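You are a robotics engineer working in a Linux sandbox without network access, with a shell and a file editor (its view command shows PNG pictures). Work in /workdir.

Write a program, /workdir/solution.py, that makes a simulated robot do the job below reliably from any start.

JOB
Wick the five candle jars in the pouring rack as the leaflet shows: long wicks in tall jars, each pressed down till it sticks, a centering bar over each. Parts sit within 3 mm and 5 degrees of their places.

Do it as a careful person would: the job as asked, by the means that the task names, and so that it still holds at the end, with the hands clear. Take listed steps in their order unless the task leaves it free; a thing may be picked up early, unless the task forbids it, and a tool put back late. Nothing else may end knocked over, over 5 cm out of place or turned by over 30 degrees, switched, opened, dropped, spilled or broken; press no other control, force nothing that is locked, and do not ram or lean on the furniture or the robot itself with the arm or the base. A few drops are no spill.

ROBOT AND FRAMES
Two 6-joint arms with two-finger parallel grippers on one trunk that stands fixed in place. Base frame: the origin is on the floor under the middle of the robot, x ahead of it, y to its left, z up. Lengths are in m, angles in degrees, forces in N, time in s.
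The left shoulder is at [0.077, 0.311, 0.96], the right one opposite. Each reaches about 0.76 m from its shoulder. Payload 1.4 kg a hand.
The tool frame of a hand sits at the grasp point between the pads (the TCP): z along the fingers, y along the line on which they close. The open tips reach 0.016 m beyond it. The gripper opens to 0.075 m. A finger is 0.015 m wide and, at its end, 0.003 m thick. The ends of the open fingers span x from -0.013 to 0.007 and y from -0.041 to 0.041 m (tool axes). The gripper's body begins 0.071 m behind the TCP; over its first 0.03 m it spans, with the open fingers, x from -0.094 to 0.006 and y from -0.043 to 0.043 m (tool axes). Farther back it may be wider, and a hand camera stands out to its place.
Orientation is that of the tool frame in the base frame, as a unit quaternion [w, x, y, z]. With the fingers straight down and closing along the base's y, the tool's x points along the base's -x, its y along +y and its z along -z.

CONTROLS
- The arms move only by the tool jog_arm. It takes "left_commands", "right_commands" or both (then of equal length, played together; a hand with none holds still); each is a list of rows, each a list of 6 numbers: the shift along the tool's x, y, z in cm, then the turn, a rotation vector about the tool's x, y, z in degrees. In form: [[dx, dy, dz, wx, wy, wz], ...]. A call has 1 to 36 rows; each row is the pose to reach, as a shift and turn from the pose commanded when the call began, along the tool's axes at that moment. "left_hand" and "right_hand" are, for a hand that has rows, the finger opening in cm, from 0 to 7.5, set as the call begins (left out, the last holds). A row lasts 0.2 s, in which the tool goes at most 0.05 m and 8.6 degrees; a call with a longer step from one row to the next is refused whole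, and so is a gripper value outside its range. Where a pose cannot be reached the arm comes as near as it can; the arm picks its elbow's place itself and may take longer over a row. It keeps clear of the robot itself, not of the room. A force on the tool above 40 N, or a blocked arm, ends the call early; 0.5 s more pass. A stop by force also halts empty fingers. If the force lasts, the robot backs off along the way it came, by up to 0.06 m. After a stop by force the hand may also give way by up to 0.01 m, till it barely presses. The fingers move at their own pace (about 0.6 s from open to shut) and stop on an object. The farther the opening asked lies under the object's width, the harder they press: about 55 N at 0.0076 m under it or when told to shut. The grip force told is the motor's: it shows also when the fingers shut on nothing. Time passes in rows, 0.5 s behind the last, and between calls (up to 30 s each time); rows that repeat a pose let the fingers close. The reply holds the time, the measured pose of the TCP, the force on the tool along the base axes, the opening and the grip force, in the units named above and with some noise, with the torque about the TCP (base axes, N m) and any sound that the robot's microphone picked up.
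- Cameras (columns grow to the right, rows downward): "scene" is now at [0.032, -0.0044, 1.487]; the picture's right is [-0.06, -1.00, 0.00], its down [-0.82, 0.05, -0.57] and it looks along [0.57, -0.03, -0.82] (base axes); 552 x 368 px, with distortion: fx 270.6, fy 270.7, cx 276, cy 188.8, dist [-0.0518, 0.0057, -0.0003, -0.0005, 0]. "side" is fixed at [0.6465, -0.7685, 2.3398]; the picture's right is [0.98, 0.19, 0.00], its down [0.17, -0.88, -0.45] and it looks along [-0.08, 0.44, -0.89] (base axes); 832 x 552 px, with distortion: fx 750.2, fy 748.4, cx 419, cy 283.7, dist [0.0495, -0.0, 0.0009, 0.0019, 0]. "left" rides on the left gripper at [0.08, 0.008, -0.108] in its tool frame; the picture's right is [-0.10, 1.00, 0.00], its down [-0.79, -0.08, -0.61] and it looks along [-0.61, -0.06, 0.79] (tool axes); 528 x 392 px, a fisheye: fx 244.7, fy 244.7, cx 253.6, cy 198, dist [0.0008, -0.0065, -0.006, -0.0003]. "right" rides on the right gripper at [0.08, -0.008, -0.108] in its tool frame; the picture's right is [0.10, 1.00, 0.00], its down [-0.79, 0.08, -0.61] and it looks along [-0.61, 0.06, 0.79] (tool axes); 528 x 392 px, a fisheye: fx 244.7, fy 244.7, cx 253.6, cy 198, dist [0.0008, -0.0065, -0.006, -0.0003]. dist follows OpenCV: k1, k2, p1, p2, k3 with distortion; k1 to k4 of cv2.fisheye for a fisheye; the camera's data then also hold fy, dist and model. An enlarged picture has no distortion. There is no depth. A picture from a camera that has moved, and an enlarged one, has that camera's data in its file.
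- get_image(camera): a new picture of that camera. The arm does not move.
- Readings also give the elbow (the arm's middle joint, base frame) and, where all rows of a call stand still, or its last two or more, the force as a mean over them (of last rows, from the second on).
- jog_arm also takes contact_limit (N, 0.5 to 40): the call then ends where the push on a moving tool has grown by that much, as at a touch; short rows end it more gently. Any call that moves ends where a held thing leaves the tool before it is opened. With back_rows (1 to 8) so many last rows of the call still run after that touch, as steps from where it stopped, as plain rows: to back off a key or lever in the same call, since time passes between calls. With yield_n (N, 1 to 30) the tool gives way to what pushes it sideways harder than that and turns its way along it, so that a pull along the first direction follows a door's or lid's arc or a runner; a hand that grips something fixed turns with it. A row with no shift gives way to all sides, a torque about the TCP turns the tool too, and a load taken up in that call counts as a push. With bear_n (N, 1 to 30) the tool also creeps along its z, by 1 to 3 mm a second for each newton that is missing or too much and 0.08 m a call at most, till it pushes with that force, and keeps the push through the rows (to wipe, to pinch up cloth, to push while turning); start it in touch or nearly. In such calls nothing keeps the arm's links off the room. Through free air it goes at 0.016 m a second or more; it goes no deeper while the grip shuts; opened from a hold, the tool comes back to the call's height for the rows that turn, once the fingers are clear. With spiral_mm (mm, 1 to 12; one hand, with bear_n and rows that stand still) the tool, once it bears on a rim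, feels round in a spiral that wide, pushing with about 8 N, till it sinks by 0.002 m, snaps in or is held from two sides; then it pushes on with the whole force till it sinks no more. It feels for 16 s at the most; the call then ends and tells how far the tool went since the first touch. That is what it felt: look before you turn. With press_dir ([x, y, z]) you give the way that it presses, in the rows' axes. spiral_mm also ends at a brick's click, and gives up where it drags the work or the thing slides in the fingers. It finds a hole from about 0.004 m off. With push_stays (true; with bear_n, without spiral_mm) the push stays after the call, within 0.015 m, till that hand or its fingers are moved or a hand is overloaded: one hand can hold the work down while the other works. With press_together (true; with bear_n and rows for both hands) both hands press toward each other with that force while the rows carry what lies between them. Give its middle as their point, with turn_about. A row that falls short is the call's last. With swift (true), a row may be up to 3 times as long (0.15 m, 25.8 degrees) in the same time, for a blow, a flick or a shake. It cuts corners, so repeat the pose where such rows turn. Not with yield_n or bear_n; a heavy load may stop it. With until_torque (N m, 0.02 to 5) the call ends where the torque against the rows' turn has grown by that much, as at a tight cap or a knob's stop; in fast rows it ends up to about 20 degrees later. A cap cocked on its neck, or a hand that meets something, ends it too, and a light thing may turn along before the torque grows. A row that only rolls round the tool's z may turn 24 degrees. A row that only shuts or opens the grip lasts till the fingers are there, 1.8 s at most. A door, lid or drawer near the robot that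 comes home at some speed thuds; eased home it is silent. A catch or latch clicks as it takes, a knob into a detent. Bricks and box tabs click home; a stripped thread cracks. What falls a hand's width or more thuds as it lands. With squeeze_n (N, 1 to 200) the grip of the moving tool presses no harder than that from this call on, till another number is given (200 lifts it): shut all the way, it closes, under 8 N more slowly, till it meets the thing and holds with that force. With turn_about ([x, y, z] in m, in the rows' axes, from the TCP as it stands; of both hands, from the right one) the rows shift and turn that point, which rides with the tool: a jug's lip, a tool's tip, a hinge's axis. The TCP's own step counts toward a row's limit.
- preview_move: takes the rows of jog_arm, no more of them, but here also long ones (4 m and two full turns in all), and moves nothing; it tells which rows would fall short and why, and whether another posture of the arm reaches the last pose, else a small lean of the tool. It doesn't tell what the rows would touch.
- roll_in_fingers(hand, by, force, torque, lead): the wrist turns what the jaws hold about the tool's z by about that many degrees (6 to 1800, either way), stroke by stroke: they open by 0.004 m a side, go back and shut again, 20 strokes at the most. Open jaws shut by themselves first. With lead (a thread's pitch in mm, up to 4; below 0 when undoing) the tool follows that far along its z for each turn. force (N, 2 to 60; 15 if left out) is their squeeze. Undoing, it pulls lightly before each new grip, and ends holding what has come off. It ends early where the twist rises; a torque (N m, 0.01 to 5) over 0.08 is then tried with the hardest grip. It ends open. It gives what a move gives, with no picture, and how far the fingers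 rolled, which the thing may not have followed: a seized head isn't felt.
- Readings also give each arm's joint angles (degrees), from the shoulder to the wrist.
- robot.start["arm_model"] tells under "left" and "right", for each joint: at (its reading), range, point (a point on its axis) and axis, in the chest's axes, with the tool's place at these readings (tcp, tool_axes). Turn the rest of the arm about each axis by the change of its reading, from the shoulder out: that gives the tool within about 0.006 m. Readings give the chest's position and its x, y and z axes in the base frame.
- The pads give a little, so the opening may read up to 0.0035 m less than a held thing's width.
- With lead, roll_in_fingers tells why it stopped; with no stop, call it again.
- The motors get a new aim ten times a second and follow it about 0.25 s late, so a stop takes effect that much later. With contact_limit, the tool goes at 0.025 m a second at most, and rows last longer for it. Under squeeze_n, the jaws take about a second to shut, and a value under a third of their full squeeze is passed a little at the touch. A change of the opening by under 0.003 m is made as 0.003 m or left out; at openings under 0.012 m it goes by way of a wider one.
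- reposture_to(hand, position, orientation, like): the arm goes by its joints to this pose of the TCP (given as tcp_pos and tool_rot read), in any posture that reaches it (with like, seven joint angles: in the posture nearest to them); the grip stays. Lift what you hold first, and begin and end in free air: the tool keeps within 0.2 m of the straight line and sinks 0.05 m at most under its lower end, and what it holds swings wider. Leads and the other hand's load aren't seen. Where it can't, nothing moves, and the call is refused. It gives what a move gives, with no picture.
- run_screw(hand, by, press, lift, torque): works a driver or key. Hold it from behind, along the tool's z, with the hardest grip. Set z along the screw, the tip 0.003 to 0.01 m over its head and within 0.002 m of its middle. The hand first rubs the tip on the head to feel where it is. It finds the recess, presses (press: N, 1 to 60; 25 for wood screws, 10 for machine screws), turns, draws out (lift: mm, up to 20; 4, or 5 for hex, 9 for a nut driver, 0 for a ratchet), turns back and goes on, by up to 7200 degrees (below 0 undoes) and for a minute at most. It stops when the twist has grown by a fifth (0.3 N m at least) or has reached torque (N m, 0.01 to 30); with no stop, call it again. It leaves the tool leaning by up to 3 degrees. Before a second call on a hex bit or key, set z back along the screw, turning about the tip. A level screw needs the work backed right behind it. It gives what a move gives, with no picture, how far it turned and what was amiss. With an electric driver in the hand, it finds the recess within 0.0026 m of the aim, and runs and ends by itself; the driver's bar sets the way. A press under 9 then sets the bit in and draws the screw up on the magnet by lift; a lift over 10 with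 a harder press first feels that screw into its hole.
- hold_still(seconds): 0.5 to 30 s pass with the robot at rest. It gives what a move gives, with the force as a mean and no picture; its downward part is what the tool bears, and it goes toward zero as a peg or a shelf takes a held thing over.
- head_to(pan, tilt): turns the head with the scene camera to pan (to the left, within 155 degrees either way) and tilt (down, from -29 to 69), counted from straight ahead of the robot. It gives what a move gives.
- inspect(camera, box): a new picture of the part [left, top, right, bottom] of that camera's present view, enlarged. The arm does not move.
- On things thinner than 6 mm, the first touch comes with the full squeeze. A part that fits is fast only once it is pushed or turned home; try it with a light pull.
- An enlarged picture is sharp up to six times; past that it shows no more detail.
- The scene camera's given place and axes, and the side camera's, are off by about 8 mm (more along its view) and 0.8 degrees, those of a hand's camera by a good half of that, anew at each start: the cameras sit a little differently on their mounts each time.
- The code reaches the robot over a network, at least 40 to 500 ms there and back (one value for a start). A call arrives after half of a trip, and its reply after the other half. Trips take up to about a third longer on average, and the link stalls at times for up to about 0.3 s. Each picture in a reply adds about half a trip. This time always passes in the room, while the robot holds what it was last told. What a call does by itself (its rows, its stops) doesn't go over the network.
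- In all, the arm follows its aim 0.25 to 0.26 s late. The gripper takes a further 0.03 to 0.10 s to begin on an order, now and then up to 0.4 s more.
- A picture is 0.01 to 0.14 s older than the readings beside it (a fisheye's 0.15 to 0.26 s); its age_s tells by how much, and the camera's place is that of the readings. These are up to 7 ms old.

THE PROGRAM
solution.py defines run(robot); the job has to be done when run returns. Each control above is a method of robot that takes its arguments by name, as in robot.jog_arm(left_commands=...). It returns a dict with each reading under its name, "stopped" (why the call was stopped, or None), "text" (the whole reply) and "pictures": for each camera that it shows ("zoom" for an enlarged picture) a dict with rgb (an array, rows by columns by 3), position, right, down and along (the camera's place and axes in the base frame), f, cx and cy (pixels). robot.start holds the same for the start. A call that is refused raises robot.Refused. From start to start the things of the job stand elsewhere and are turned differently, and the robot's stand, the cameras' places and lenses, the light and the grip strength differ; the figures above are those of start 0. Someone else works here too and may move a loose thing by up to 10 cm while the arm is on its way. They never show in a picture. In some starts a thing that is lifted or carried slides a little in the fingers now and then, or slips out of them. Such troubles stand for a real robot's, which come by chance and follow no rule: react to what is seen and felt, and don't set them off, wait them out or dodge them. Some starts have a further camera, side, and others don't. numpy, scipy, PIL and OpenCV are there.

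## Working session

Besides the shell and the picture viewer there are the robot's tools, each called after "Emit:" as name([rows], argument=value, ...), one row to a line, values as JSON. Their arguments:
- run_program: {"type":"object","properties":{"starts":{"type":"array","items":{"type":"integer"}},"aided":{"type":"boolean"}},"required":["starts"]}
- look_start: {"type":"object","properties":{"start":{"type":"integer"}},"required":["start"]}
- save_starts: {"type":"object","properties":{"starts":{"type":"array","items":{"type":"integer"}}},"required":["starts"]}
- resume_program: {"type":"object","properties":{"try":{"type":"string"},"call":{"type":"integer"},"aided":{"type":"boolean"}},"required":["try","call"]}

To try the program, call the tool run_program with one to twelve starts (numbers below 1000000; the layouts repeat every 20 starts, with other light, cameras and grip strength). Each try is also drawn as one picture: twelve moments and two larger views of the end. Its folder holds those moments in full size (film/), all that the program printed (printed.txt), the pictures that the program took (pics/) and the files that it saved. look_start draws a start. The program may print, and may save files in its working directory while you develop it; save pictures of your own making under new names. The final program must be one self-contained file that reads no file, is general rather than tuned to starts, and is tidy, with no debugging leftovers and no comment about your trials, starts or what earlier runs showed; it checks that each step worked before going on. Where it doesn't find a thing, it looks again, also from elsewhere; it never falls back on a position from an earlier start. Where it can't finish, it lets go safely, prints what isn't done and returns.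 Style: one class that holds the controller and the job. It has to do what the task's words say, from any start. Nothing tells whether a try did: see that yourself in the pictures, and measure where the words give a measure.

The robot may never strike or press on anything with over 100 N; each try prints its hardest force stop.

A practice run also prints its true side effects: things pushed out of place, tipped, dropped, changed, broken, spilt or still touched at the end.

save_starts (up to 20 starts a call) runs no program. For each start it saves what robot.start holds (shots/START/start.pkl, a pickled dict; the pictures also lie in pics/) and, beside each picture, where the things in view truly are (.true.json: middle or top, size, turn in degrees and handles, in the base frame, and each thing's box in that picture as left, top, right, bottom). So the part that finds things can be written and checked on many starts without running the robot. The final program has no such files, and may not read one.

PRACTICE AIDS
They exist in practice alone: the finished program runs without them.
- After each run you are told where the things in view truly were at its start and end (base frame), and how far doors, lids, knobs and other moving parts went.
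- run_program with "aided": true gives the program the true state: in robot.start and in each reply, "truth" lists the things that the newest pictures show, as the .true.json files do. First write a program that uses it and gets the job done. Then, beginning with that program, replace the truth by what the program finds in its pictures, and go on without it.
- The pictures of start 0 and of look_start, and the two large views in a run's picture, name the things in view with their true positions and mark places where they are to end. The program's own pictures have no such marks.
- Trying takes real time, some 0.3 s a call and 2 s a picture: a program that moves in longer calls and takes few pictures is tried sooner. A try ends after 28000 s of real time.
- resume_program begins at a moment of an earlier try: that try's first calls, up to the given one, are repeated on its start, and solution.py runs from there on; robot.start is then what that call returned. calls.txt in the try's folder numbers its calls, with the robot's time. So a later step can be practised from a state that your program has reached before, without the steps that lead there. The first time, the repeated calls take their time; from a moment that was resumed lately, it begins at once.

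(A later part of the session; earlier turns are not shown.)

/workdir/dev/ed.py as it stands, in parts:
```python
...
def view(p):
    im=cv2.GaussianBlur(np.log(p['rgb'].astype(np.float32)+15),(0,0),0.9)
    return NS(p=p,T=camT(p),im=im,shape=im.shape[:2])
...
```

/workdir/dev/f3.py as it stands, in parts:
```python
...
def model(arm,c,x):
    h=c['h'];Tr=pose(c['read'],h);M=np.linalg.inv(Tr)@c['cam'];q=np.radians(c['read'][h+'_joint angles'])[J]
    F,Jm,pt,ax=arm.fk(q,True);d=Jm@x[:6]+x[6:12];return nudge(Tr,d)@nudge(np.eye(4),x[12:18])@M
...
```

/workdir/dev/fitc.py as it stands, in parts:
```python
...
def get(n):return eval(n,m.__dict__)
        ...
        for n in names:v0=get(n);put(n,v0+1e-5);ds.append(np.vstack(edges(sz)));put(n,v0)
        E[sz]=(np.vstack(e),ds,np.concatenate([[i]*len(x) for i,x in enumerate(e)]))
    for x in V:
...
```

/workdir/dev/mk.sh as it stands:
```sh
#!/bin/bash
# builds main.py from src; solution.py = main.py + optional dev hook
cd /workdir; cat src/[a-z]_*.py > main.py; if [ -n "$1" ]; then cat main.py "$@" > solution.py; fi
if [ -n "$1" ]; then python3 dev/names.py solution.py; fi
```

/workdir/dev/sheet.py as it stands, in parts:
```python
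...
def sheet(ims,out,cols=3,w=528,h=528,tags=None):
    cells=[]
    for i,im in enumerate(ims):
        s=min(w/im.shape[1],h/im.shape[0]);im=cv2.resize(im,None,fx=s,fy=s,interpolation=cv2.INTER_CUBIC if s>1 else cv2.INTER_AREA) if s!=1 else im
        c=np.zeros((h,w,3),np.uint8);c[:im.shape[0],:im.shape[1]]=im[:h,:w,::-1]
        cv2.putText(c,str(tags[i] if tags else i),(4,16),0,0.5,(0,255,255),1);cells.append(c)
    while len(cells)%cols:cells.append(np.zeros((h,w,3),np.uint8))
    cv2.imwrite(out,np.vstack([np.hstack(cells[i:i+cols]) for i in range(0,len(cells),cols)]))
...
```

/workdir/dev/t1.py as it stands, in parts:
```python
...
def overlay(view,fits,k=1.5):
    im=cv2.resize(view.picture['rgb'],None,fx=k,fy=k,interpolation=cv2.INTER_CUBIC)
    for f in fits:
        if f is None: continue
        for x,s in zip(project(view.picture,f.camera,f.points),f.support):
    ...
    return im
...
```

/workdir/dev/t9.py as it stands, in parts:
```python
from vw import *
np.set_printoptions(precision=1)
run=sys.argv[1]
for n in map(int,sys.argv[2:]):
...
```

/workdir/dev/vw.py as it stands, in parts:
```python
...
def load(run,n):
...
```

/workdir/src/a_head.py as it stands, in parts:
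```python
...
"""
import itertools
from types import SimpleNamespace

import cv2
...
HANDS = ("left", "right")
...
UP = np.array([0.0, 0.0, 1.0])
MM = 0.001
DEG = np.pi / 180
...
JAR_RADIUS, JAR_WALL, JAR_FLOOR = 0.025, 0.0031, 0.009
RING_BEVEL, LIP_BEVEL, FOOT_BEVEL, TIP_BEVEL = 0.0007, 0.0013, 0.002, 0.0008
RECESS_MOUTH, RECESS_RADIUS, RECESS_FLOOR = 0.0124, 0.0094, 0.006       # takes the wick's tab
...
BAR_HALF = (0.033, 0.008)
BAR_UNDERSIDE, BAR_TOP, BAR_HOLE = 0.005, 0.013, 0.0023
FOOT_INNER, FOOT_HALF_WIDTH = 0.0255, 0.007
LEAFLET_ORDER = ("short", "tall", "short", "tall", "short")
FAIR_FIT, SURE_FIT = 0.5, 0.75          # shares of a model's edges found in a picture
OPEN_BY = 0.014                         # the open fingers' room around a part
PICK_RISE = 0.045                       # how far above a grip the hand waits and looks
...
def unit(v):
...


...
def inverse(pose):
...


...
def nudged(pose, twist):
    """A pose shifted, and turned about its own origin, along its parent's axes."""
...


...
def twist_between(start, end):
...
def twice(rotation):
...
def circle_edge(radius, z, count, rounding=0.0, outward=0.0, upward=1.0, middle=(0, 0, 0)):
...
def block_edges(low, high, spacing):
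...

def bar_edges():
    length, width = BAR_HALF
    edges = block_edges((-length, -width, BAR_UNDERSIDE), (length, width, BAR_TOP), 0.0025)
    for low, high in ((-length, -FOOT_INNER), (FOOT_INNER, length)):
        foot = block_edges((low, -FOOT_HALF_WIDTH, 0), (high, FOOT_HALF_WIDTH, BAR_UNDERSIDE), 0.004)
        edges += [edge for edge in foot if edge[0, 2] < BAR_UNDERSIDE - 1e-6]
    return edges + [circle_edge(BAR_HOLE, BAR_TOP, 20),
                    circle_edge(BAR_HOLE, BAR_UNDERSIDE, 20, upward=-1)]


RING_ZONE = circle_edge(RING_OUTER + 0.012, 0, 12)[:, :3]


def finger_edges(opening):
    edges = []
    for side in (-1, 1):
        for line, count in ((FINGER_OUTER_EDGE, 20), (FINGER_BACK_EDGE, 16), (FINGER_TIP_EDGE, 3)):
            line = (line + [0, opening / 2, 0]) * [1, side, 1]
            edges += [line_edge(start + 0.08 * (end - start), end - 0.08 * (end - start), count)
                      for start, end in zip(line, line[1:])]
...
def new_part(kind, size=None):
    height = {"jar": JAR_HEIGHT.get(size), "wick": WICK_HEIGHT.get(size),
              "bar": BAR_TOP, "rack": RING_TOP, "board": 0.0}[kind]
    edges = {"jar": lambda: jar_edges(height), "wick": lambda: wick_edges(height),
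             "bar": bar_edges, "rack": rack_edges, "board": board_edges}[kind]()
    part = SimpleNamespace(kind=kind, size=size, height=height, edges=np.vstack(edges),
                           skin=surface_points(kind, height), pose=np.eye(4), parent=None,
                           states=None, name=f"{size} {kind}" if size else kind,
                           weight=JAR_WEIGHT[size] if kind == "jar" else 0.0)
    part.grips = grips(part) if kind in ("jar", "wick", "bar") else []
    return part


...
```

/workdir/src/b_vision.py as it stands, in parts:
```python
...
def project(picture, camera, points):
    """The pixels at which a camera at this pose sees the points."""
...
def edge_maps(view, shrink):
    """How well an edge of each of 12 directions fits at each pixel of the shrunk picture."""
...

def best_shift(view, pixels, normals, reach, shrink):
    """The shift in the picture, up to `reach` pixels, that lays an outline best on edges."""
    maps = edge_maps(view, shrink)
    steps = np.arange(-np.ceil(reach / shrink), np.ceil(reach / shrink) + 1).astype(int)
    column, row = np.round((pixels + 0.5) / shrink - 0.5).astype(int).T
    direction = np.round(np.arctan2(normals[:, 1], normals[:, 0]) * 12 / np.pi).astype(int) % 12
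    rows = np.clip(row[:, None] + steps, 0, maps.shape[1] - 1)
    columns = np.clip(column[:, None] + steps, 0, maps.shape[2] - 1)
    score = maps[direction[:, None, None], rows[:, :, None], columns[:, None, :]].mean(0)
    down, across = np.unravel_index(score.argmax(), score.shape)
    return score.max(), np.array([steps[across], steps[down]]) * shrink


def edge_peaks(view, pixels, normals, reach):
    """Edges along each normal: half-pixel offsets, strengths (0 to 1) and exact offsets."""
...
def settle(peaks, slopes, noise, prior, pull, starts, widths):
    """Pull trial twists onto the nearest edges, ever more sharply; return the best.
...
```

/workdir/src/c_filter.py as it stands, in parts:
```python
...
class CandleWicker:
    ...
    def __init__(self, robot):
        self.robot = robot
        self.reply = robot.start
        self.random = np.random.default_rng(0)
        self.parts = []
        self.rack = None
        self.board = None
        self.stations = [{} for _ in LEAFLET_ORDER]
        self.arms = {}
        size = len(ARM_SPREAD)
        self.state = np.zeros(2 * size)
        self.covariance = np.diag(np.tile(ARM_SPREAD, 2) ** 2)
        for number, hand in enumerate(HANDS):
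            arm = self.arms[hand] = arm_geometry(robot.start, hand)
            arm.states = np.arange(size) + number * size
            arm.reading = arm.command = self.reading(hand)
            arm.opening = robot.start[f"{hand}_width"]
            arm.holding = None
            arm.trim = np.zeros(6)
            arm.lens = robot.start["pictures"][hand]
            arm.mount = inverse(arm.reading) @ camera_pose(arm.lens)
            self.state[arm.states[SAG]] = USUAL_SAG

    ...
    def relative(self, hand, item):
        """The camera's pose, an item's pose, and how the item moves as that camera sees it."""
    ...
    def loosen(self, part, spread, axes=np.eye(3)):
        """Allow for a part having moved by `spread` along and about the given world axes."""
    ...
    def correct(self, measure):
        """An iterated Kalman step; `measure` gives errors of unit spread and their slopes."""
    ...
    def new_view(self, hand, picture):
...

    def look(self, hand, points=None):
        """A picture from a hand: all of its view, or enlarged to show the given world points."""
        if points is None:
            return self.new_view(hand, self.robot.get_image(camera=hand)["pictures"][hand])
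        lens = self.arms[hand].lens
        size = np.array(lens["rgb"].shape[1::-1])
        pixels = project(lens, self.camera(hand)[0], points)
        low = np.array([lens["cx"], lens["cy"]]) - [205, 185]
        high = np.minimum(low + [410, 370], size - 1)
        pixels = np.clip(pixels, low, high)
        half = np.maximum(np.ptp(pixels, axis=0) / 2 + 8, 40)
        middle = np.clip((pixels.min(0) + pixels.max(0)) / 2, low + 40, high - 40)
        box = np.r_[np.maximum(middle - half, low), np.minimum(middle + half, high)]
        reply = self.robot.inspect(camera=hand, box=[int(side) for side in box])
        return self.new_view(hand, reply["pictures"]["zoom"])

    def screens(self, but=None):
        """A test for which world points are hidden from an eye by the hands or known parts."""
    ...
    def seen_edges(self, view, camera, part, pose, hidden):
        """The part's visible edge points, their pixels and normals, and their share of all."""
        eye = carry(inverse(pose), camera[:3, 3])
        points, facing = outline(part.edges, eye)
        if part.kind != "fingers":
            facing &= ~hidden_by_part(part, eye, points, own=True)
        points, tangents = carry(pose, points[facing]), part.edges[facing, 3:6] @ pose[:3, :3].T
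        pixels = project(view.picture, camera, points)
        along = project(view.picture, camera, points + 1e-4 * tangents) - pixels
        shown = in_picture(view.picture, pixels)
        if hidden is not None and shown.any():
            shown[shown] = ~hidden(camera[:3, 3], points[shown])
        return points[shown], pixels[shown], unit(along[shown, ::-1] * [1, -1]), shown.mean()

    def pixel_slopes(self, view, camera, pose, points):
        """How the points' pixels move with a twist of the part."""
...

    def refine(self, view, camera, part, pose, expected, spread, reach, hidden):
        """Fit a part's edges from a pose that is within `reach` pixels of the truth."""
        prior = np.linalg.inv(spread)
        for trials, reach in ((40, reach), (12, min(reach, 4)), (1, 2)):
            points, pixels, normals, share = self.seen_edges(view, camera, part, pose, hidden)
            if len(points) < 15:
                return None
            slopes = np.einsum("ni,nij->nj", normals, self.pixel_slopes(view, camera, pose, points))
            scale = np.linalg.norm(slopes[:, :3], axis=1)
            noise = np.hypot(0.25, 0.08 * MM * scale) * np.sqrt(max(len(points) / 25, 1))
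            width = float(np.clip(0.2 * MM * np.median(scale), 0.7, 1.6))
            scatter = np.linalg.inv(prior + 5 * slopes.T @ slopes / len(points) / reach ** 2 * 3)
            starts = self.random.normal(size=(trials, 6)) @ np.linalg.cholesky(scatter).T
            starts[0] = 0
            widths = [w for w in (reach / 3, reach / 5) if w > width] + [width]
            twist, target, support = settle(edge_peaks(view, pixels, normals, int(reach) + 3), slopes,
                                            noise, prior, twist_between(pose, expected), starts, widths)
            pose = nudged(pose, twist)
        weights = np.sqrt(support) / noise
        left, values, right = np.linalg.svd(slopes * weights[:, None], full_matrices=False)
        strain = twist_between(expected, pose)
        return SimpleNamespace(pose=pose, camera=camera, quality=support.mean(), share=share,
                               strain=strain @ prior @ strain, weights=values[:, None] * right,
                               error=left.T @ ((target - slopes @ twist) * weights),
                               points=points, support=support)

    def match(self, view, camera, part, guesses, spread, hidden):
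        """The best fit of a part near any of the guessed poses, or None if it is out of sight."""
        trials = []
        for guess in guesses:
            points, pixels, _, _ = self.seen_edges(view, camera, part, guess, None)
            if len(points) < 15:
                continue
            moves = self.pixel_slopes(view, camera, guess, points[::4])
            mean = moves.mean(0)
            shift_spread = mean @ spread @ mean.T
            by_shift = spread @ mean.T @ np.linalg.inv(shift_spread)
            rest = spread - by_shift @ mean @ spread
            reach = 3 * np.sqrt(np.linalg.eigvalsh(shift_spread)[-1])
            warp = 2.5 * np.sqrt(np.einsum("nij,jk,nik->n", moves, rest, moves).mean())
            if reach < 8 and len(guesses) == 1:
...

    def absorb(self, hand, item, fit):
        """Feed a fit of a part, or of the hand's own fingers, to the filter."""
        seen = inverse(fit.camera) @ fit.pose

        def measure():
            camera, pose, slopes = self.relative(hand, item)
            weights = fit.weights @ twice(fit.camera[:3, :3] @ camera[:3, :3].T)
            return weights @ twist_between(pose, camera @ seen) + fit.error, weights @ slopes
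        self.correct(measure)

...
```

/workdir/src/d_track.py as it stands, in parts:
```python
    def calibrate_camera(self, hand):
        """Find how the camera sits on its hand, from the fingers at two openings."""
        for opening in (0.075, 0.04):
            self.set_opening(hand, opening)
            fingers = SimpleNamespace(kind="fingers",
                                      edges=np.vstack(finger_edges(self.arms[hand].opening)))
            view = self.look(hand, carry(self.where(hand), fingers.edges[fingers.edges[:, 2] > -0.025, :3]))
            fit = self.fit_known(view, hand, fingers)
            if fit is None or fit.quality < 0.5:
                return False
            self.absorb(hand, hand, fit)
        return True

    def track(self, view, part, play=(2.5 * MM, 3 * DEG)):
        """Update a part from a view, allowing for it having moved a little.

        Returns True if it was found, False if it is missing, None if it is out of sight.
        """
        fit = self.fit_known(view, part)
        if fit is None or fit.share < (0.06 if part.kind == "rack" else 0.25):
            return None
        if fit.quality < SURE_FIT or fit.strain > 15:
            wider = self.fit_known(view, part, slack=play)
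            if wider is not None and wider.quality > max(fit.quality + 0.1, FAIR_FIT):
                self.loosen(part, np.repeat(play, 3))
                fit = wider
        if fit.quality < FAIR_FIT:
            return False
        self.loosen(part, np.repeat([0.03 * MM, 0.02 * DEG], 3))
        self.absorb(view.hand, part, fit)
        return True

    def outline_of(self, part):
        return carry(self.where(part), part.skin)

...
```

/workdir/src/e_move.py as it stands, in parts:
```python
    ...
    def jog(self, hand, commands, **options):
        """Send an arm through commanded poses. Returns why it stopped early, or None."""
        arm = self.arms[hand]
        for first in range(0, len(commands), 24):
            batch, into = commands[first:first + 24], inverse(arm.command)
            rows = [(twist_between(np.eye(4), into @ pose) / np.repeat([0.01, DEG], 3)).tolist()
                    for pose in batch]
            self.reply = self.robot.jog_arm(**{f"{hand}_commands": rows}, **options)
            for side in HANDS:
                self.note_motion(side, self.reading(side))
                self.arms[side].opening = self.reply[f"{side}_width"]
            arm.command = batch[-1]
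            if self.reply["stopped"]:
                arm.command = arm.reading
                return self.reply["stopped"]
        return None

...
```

```bash
cd /workdir && export OMP_NUM_THREADS=1 && grep TEXT runs/011_start11/out.txt | cut -c1-120 | sort | uniq -c | sort -rn | head -5; sed -n '1124,1200p' runs/011_start11/out.txt | grep "jog" | grep -o "w 0.[0-9]*" | uniq -c; cat > dev/vz.py <<'E'
from vw import *
run=sys.argv[1];ims=[]
for spec in sys.argv[2:]:
    n,*box=map(int,spec.split(','));d=load(run,n);k=5
    im=overlay(SimpleNamespace(picture=d['pic']),[f for _,_,f in d['fits']][-1:],k)
    ims.append(im[box[1]*k:box[3]*k,box[0]*k:box[2]*k])
sheet(ims,'v/a.png',1,1400,420,tags=sys.argv[2:])
E
python3 dev/vz.py 011_start11 183,90,420,420,528 180,20,180,500,330 184,200,400,380,500
```

```text
      2        TEXT heard: snap
      9 w 0.075
      5 w 0.065
      1 w 0.0172
      8 w 0.065
```

View /workdir/v/a.png

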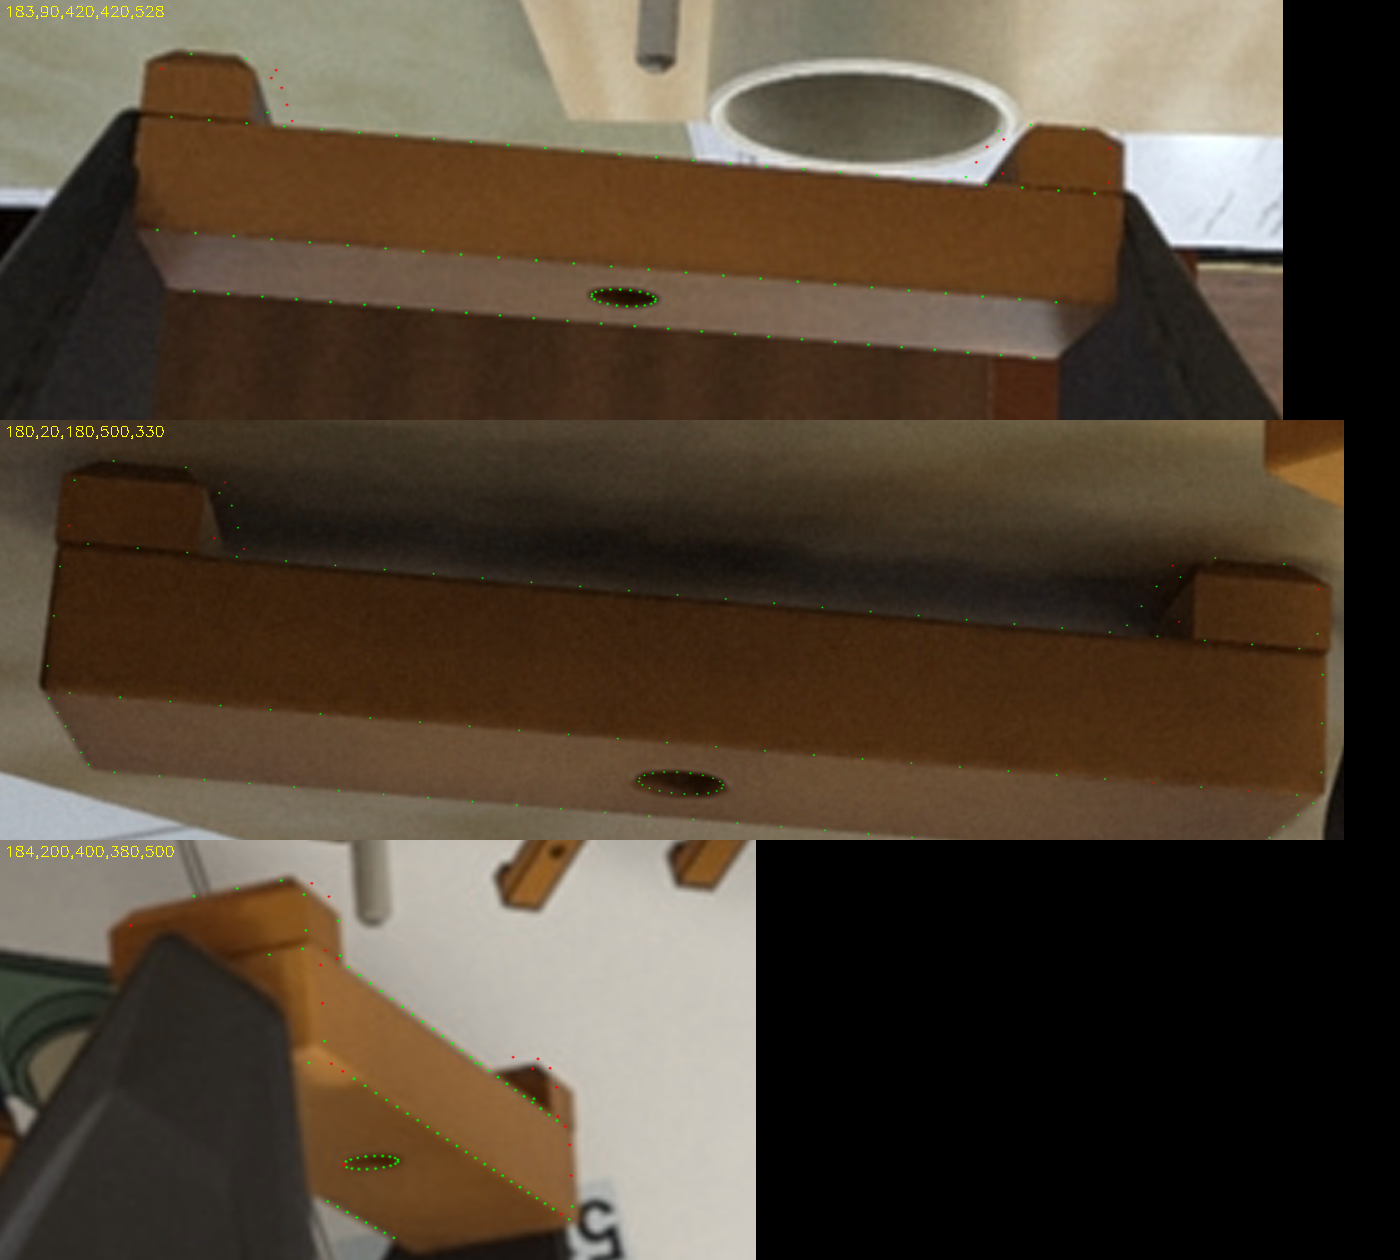

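```bash
cd /workdir && export OMP_NUM_THREADS=1 && python3 - <<'E'
s=open('src/a_head.py').read()
s=s.replace("FOOT_INNER, FOOT_HALF_WIDTH = 0.0255, 0.007","FOOT_INNER, FOOT_CHAMFER = 0.027, 0.001")
s=s.replace("FOOT_BEVEL","BASE_BEVEL")
a=s.index("def bar_edges");b=s.index("RING_ZONE =")
s=s[:a]+'''def bar_edges():
    (length, width), cut = BAR_HALF, FOOT_CHAMFER
    edges = block_edges((-length, -width, BAR_UNDERSIDE), (length, width, BAR_TOP), 0.0025)
    for low, high in ((-length, -FOOT_INNER), (FOOT_INNER, length)):
        sides = block_edges((low, -width, cut), (high, width, BAR_UNDERSIDE), 0.0033)
        sole = block_edges((low + cut, cut - width, 0), (high - cut, width - cut, cut), 0.0033)
        edges += [edge for edge in sides if edge[0, 2] < BAR_UNDERSIDE - 1e-6]
        edges += [np.c_[edge[:, :7], edge[:, 7:] * np.tile([0.8, 0.8, 1], 2) * 0 - np.tile(UP, 2)]
                  for edge in sole if edge[0, 2] < 1e-6]
    return edges + [circle_edge(BAR_HOLE, BAR_TOP, 20),
                    circle_edge(BAR_HOLE, BAR_UNDERSIDE, 20, upward=-1)]


def numbered(edges):
    """Edges as one table, each row ending in the number of its edge."""
    return np.vstack([np.c_[edge, np.full(len(edge), number)] for number, edge in enumerate(edges)])


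'''+s[b:]
s=s.replace("edges += [np.c_[edge[:, :7], edge[:, 7:] * np.tile([0.8, 0.8, 1], 2) * 0 - np.tile(UP, 2)]\n                  for edge in sole if edge[0, 2] < 1e-6]","edges += [np.c_[edge[:, :7], np.tile(-UP, (len(edge), 2))] for edge in sole if edge[0, 2] < 1e-6]")
s=s.replace("edges=np.vstack(edges),","edges=numbered(edges),")
open('src/a_head.py','w').write(s)

s=open('src/c_filter.py').read()
s=s.replace('''        """The part's visible edge points, their pixels and normals, and their share of all."""''','''        """The part's visible edge points: their places, pixels, normals and edge numbers, and
        their share of all that face the camera."""''')
s=s.replace('''        return points[shown], pixels[shown], unit(along[shown, ::-1] * [1, -1]), shown.mean()''','''        return SimpleNamespace(points=points[shown], pixels=pixels[shown], share=shown.mean(),
                               normals=unit(along[shown, ::-1] * [1, -1]),
                               numbers=part.edges[facing, -1][shown].astype(int))''')
a=s.index("    def refine(");b=s.index("    def absorb(")
s=s[:a]+'''    def refine(self, view, camera, part, pose, expected, spread, reach, hidden):
        """Fit a part's edges from a pose that is within `reach` pixels of the truth."""
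        prior = np.linalg.inv(spread)
        for trials, reach in ((40, reach), (12, min(reach, 4)), (1, 2)):
            seen = self.seen_edges(view, camera, part, pose, hidden)
            count = len(seen.points)
            if count < 15:
                return None
            slopes = np.einsum("ni,nij->nj", seen.normals, self.pixel_slopes(view, camera, pose, seen.points))
            scale = np.linalg.norm(slopes[:, :3], axis=1)
            noise = np.hypot(0.25, 0.08 * MM * scale) * np.sqrt(max(count / 25, 1))
            width = float(np.clip(0.2 * MM * np.median(scale), 0.7, 1.6))
            scatter = np.linalg.inv(prior + 15 * slopes.T @ slopes / count / reach ** 2)
            starts = self.random.normal(size=(trials, 6)) @ np.linalg.cholesky(scatter).T
            starts[0] = 0
            widths = [w for w in (reach / 3, reach / 5) if w > width] + [width]
            twist, target, support = settle(edge_peaks(view, seen.pixels, seen.normals, int(reach) + 3),
                                            slopes, noise, prior, twist_between(pose, expected), starts, widths)
            pose = nudged(pose, twist)
        # Besides the noise of its points, each edge as a whole may lie a little off the model.
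        weights = np.sqrt(support) / noise
        bias = np.eye(seen.numbers.max() + 1)[seen.numbers] * (weights * np.hypot(0.2, 0.15 * MM * scale))[:, None]
        sizes = (bias ** 2).sum(0)
        rows = np.c_[slopes, target - slopes @ twist] * weights[:, None]
        rows -= bias @ (((1 - (1 + sizes) ** -0.5) / np.maximum(sizes, 1e-12))[:, None] * (bias.T @ rows))
        left, values, right = np.linalg.svd(rows[:, :6], full_matrices=False)
        strain = twist_between(expected, pose)
        return SimpleNamespace(pose=pose, camera=camera, quality=support.mean(), share=seen.share,
                               strain=strain @ prior @ strain, weights=values[:, None] * right,
                               error=left.T @ rows[:, 6], points=seen.points, support=support)

    def match(self, view, camera, part, guess, spread, hidden):
        """The best fit of a part near a guessed pose, or None if it is out of sight."""
        points = self.seen_edges(view, camera, part, guess, None).points
        if len(points) < 15:
            return None
        moves = self.pixel_slopes(view, camera, guess, points[::4])
        mean = moves.mean(0)
        shift_spread = mean @ spread @ mean.T
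        by_shift = spread @ mean.T @ np.linalg.inv(shift_spread)
        rest = spread - by_shift @ mean @ spread
        reach = 3 * np.sqrt(np.linalg.eigvalsh(shift_spread)[-1])
        warp = 2.5 * np.sqrt(np.einsum("nij,jk,nik->n", moves, rest, moves).mean())
        if max(reach, warp) < 8:
            return self.refine(view, camera, part, guess, guess, spread, max(reach, warp, 4), hidden)
        size = np.ptp(project(view.picture, camera, points), axis=0).max()
        shrink, trials = int(np.clip(max(reach / 25, size / 130), 1, 6)), []
        for number in range(int(np.clip((warp / shrink) ** 2, 1, 80))):
            twist = self.random.multivariate_normal(np.zeros(6), rest, check_valid="ignore")
            pose = nudged(guess, twist) if number else guess
            seen = self.seen_edges(view, camera, part, pose, hidden)
            if len(seen.pixels) >= 15:
                score, shift = best_shift(view, seen, reach, shrink)
                trials.append((score, nudged(pose, by_shift @ shift)))
        fits = [self.refine(view, camera, part, pose, guess, spread,
                            np.clip(warp, 2 + shrink, 4 + 2.5 * shrink), hidden)
                for _, pose in sorted(trials, key=lambda trial: -trial[0])[:4]]
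        return max(filter(None, fits), key=lambda fit: fit.quality - 0.004 * fit.strain, default=None)

    def misfit(self, hand, item, fit):
        """How a fit differs from the filter's estimate: errors of unit spread and their slopes."""
        camera, pose, slopes = self.relative(hand, item)
        weights = fit.weights @ twice(fit.camera[:3, :3] @ camera[:3, :3].T)
        seen = camera @ inverse(fit.camera) @ fit.pose
        return weights @ twist_between(pose, seen) + fit.error, weights @ slopes

    def surprise(self, hand, item, fit):
        error, slopes = self.misfit(hand, item, fit)
        return error @ np.linalg.solve(slopes @ self.covariance @ slopes.T + np.eye(6), error)

    def absorb(self, hand, item, fit):
        """Feed a fit of a part, or of the hand's own fingers, to the filter."""
        self.correct(lambda: self.misfit(hand, item, fit))

    def fit_known(self, view, item, model=None, slack=(0.15 * MM, 0.15 * DEG)):
        """Fit a part (or another model in the item's place) where the filter expects it."""
        camera, pose, slopes = self.relative(view.hand, item)
        spread = 2 * slopes @ self.covariance @ slopes.T + np.diag(np.repeat(slack, 3) ** 2)
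        hidden = None if item in HANDS else self.screens(but=item)
        return self.match(view, camera, model or item, pose, spread, hidden)
'''
s=s.replace("    def look(self, hand, points=None):","    def look(self, hand, points):")
s=s.replace('''        """A picture from a hand: all of its view, or enlarged to show the given world points."""
        if points is None:
            return self.new_view(hand, self.robot.get_image(camera=hand)["pictures"][hand])
''','''        """A picture from a hand, enlarged to show the given world points."""
        time.sleep(self.unrest)
        self.unrest = 0
''')
s=s.replace("        self.arms = {}\n","        self.arms = {}\n        self.unrest = 0                 # seconds to wait till a picture shows the arms at rest\n")
open('src/c_filter.py','w').write(s)
s=open('src/a_head.py').read().replace("import itertools\n","import itertools\nimport time\n");open('src/a_head.py','w').write(s)
s=open('src/e_move.py').read().replace("            arm.command = batch[-1]\n","            arm.command, self.unrest = batch[-1], 0.35\n");open('src/e_move.py','w').write(s)
s=open('src/b_vision.py').read()
s=s.replace('''def best_shift(view, pixels, normals, reach, shrink):''','''def best_shift(view, seen, reach, shrink):''').replace('''    maps = edge_maps(view, shrink)
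''','''    maps, every = edge_maps(view, shrink), 1 + len(seen.pixels) // 90
    pixels, normals = seen.pixels[::every], seen.normals[::every]
''')
open('src/b_vision.py','w').write(s)
s=open('src/d_track.py').read()
s=s.replace("edges=np.vstack(finger_edges(","edges=numbered(finger_edges(")
a=s.index("    def track(");b=s.index("    def outline_of(")
s=s[:a]+'''    def track(self, view, part, plays=(NUDGE,)):
        """Update a part from a view, allowing for it having moved by one of the given plays.

        Returns True if it was found, False if it is missing, None if it is out of sight.
        """
        fit, moved = self.fit_known(view, part), plays[0]
        if fit is None or fit.share < {"rack": 0.06, "wick": 0.15}.get(part.kind, 0.25):
            return None
        for play in plays:
            if fit.quality < SURE_FIT or fit.strain > 15:
                wider = self.fit_known(view, part, slack=play)
                if wider and wider.quality > fit.quality + 0.08 and wider.share > 0.7 * fit.share:
                    fit, moved = wider, play
        if fit.quality < FAIR_FIT:
            return False
        self.loosen(part, np.repeat([0.03 * MM, 0.02 * DEG], 3))
        for share in (0.1, 0.25, 0.5, 1):
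            if self.surprise(view.hand, part, fit) > 25:
                self.loosen(part, share * np.repeat(moved, 3))
        self.absorb(view.hand, part, fit)
        return True

'''+s[b:]
open('src/d_track.py','w').write(s)
s=open('src/a_head.py').read().replace("OPEN_BY = ","NUDGE, SLIDE = (2.5 * MM, 3 * DEG), (6 * MM, 10 * DEG)   # how far a part may move unnoticed\nOPEN_BY = ");open('src/a_head.py','w').write(s)
s=open('dev/fitc.py').read().replace("E[sz]=(np.vstack(e),","E[sz]=(numbered(e),");open('dev/fitc.py','w').write(s)
E
dev/mk.sh; python3 dev/fitc.py bar "BAR_HALF[1],BAR_UNDERSIDE,BAR_HOLE,FOOT_INNER,FOOT_CHAMFER" 011_start11 | tail -3 | cut -c1-600;  python3 dev/t9.py 011_start11 183 184 185 | grep -E "bar|age"
```

```text
6 q0.857 BAR_HALF[1]=7.83 BAR_UNDERSIDE=5.13 BAR_HOLE=2.25 FOOT_INNER=26.13 FOOT_CHAMFER=1.19
sd [0.02 0.01 0.02 0.03 0.03]
support {0: (0.94, 16), 1: (0.95, 18), 2: (0.86, 9), 3: (0.92, 24), 4: (0.79, 0), 6: (0.7, 1), 7: (0.73, 2), 8: (0.74, 1), 9: (0.71, 0), 10: (0.4, 1), 11: (0.91, 1), 12: (0.47, 1), 13: (0.53, 0), 14: (0.71, 1), 15: (0.88, 1), 16: (0.51, 1), 17: (0.71, 0), 18: (0.44, 1), 19: (0.81, 0), 24: (0.69, 1), 25: (0.6, 0), 26: (0.76, 2), 28: (0.56, 1), 29: (0.92, 0), 30: (0.25, 1), 31: (0.92, 0), 36: (0.88, 15)}
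183 right age 0.238 cam [486.3 -40.2 910.2]
   bar q0.83 top [504.9 100.4 872.5] sd [0.1 0.6 0.2] axis [ 0.1 -0.4]
184 left age 0.199 cam [225.9 253.5 951. ]
   bar q0.71 top [505.8  94.1 872.1] sd [2.4 1.3 0.7] axis [ 0.2 -1.2]
185 right age 0.248 cam [488.5 -37.1 907.3]
   bar q0.84 top [502.4 102.9 865.6] sd [0.1 0.6 0.2] axis [-0.5  1.3]
```

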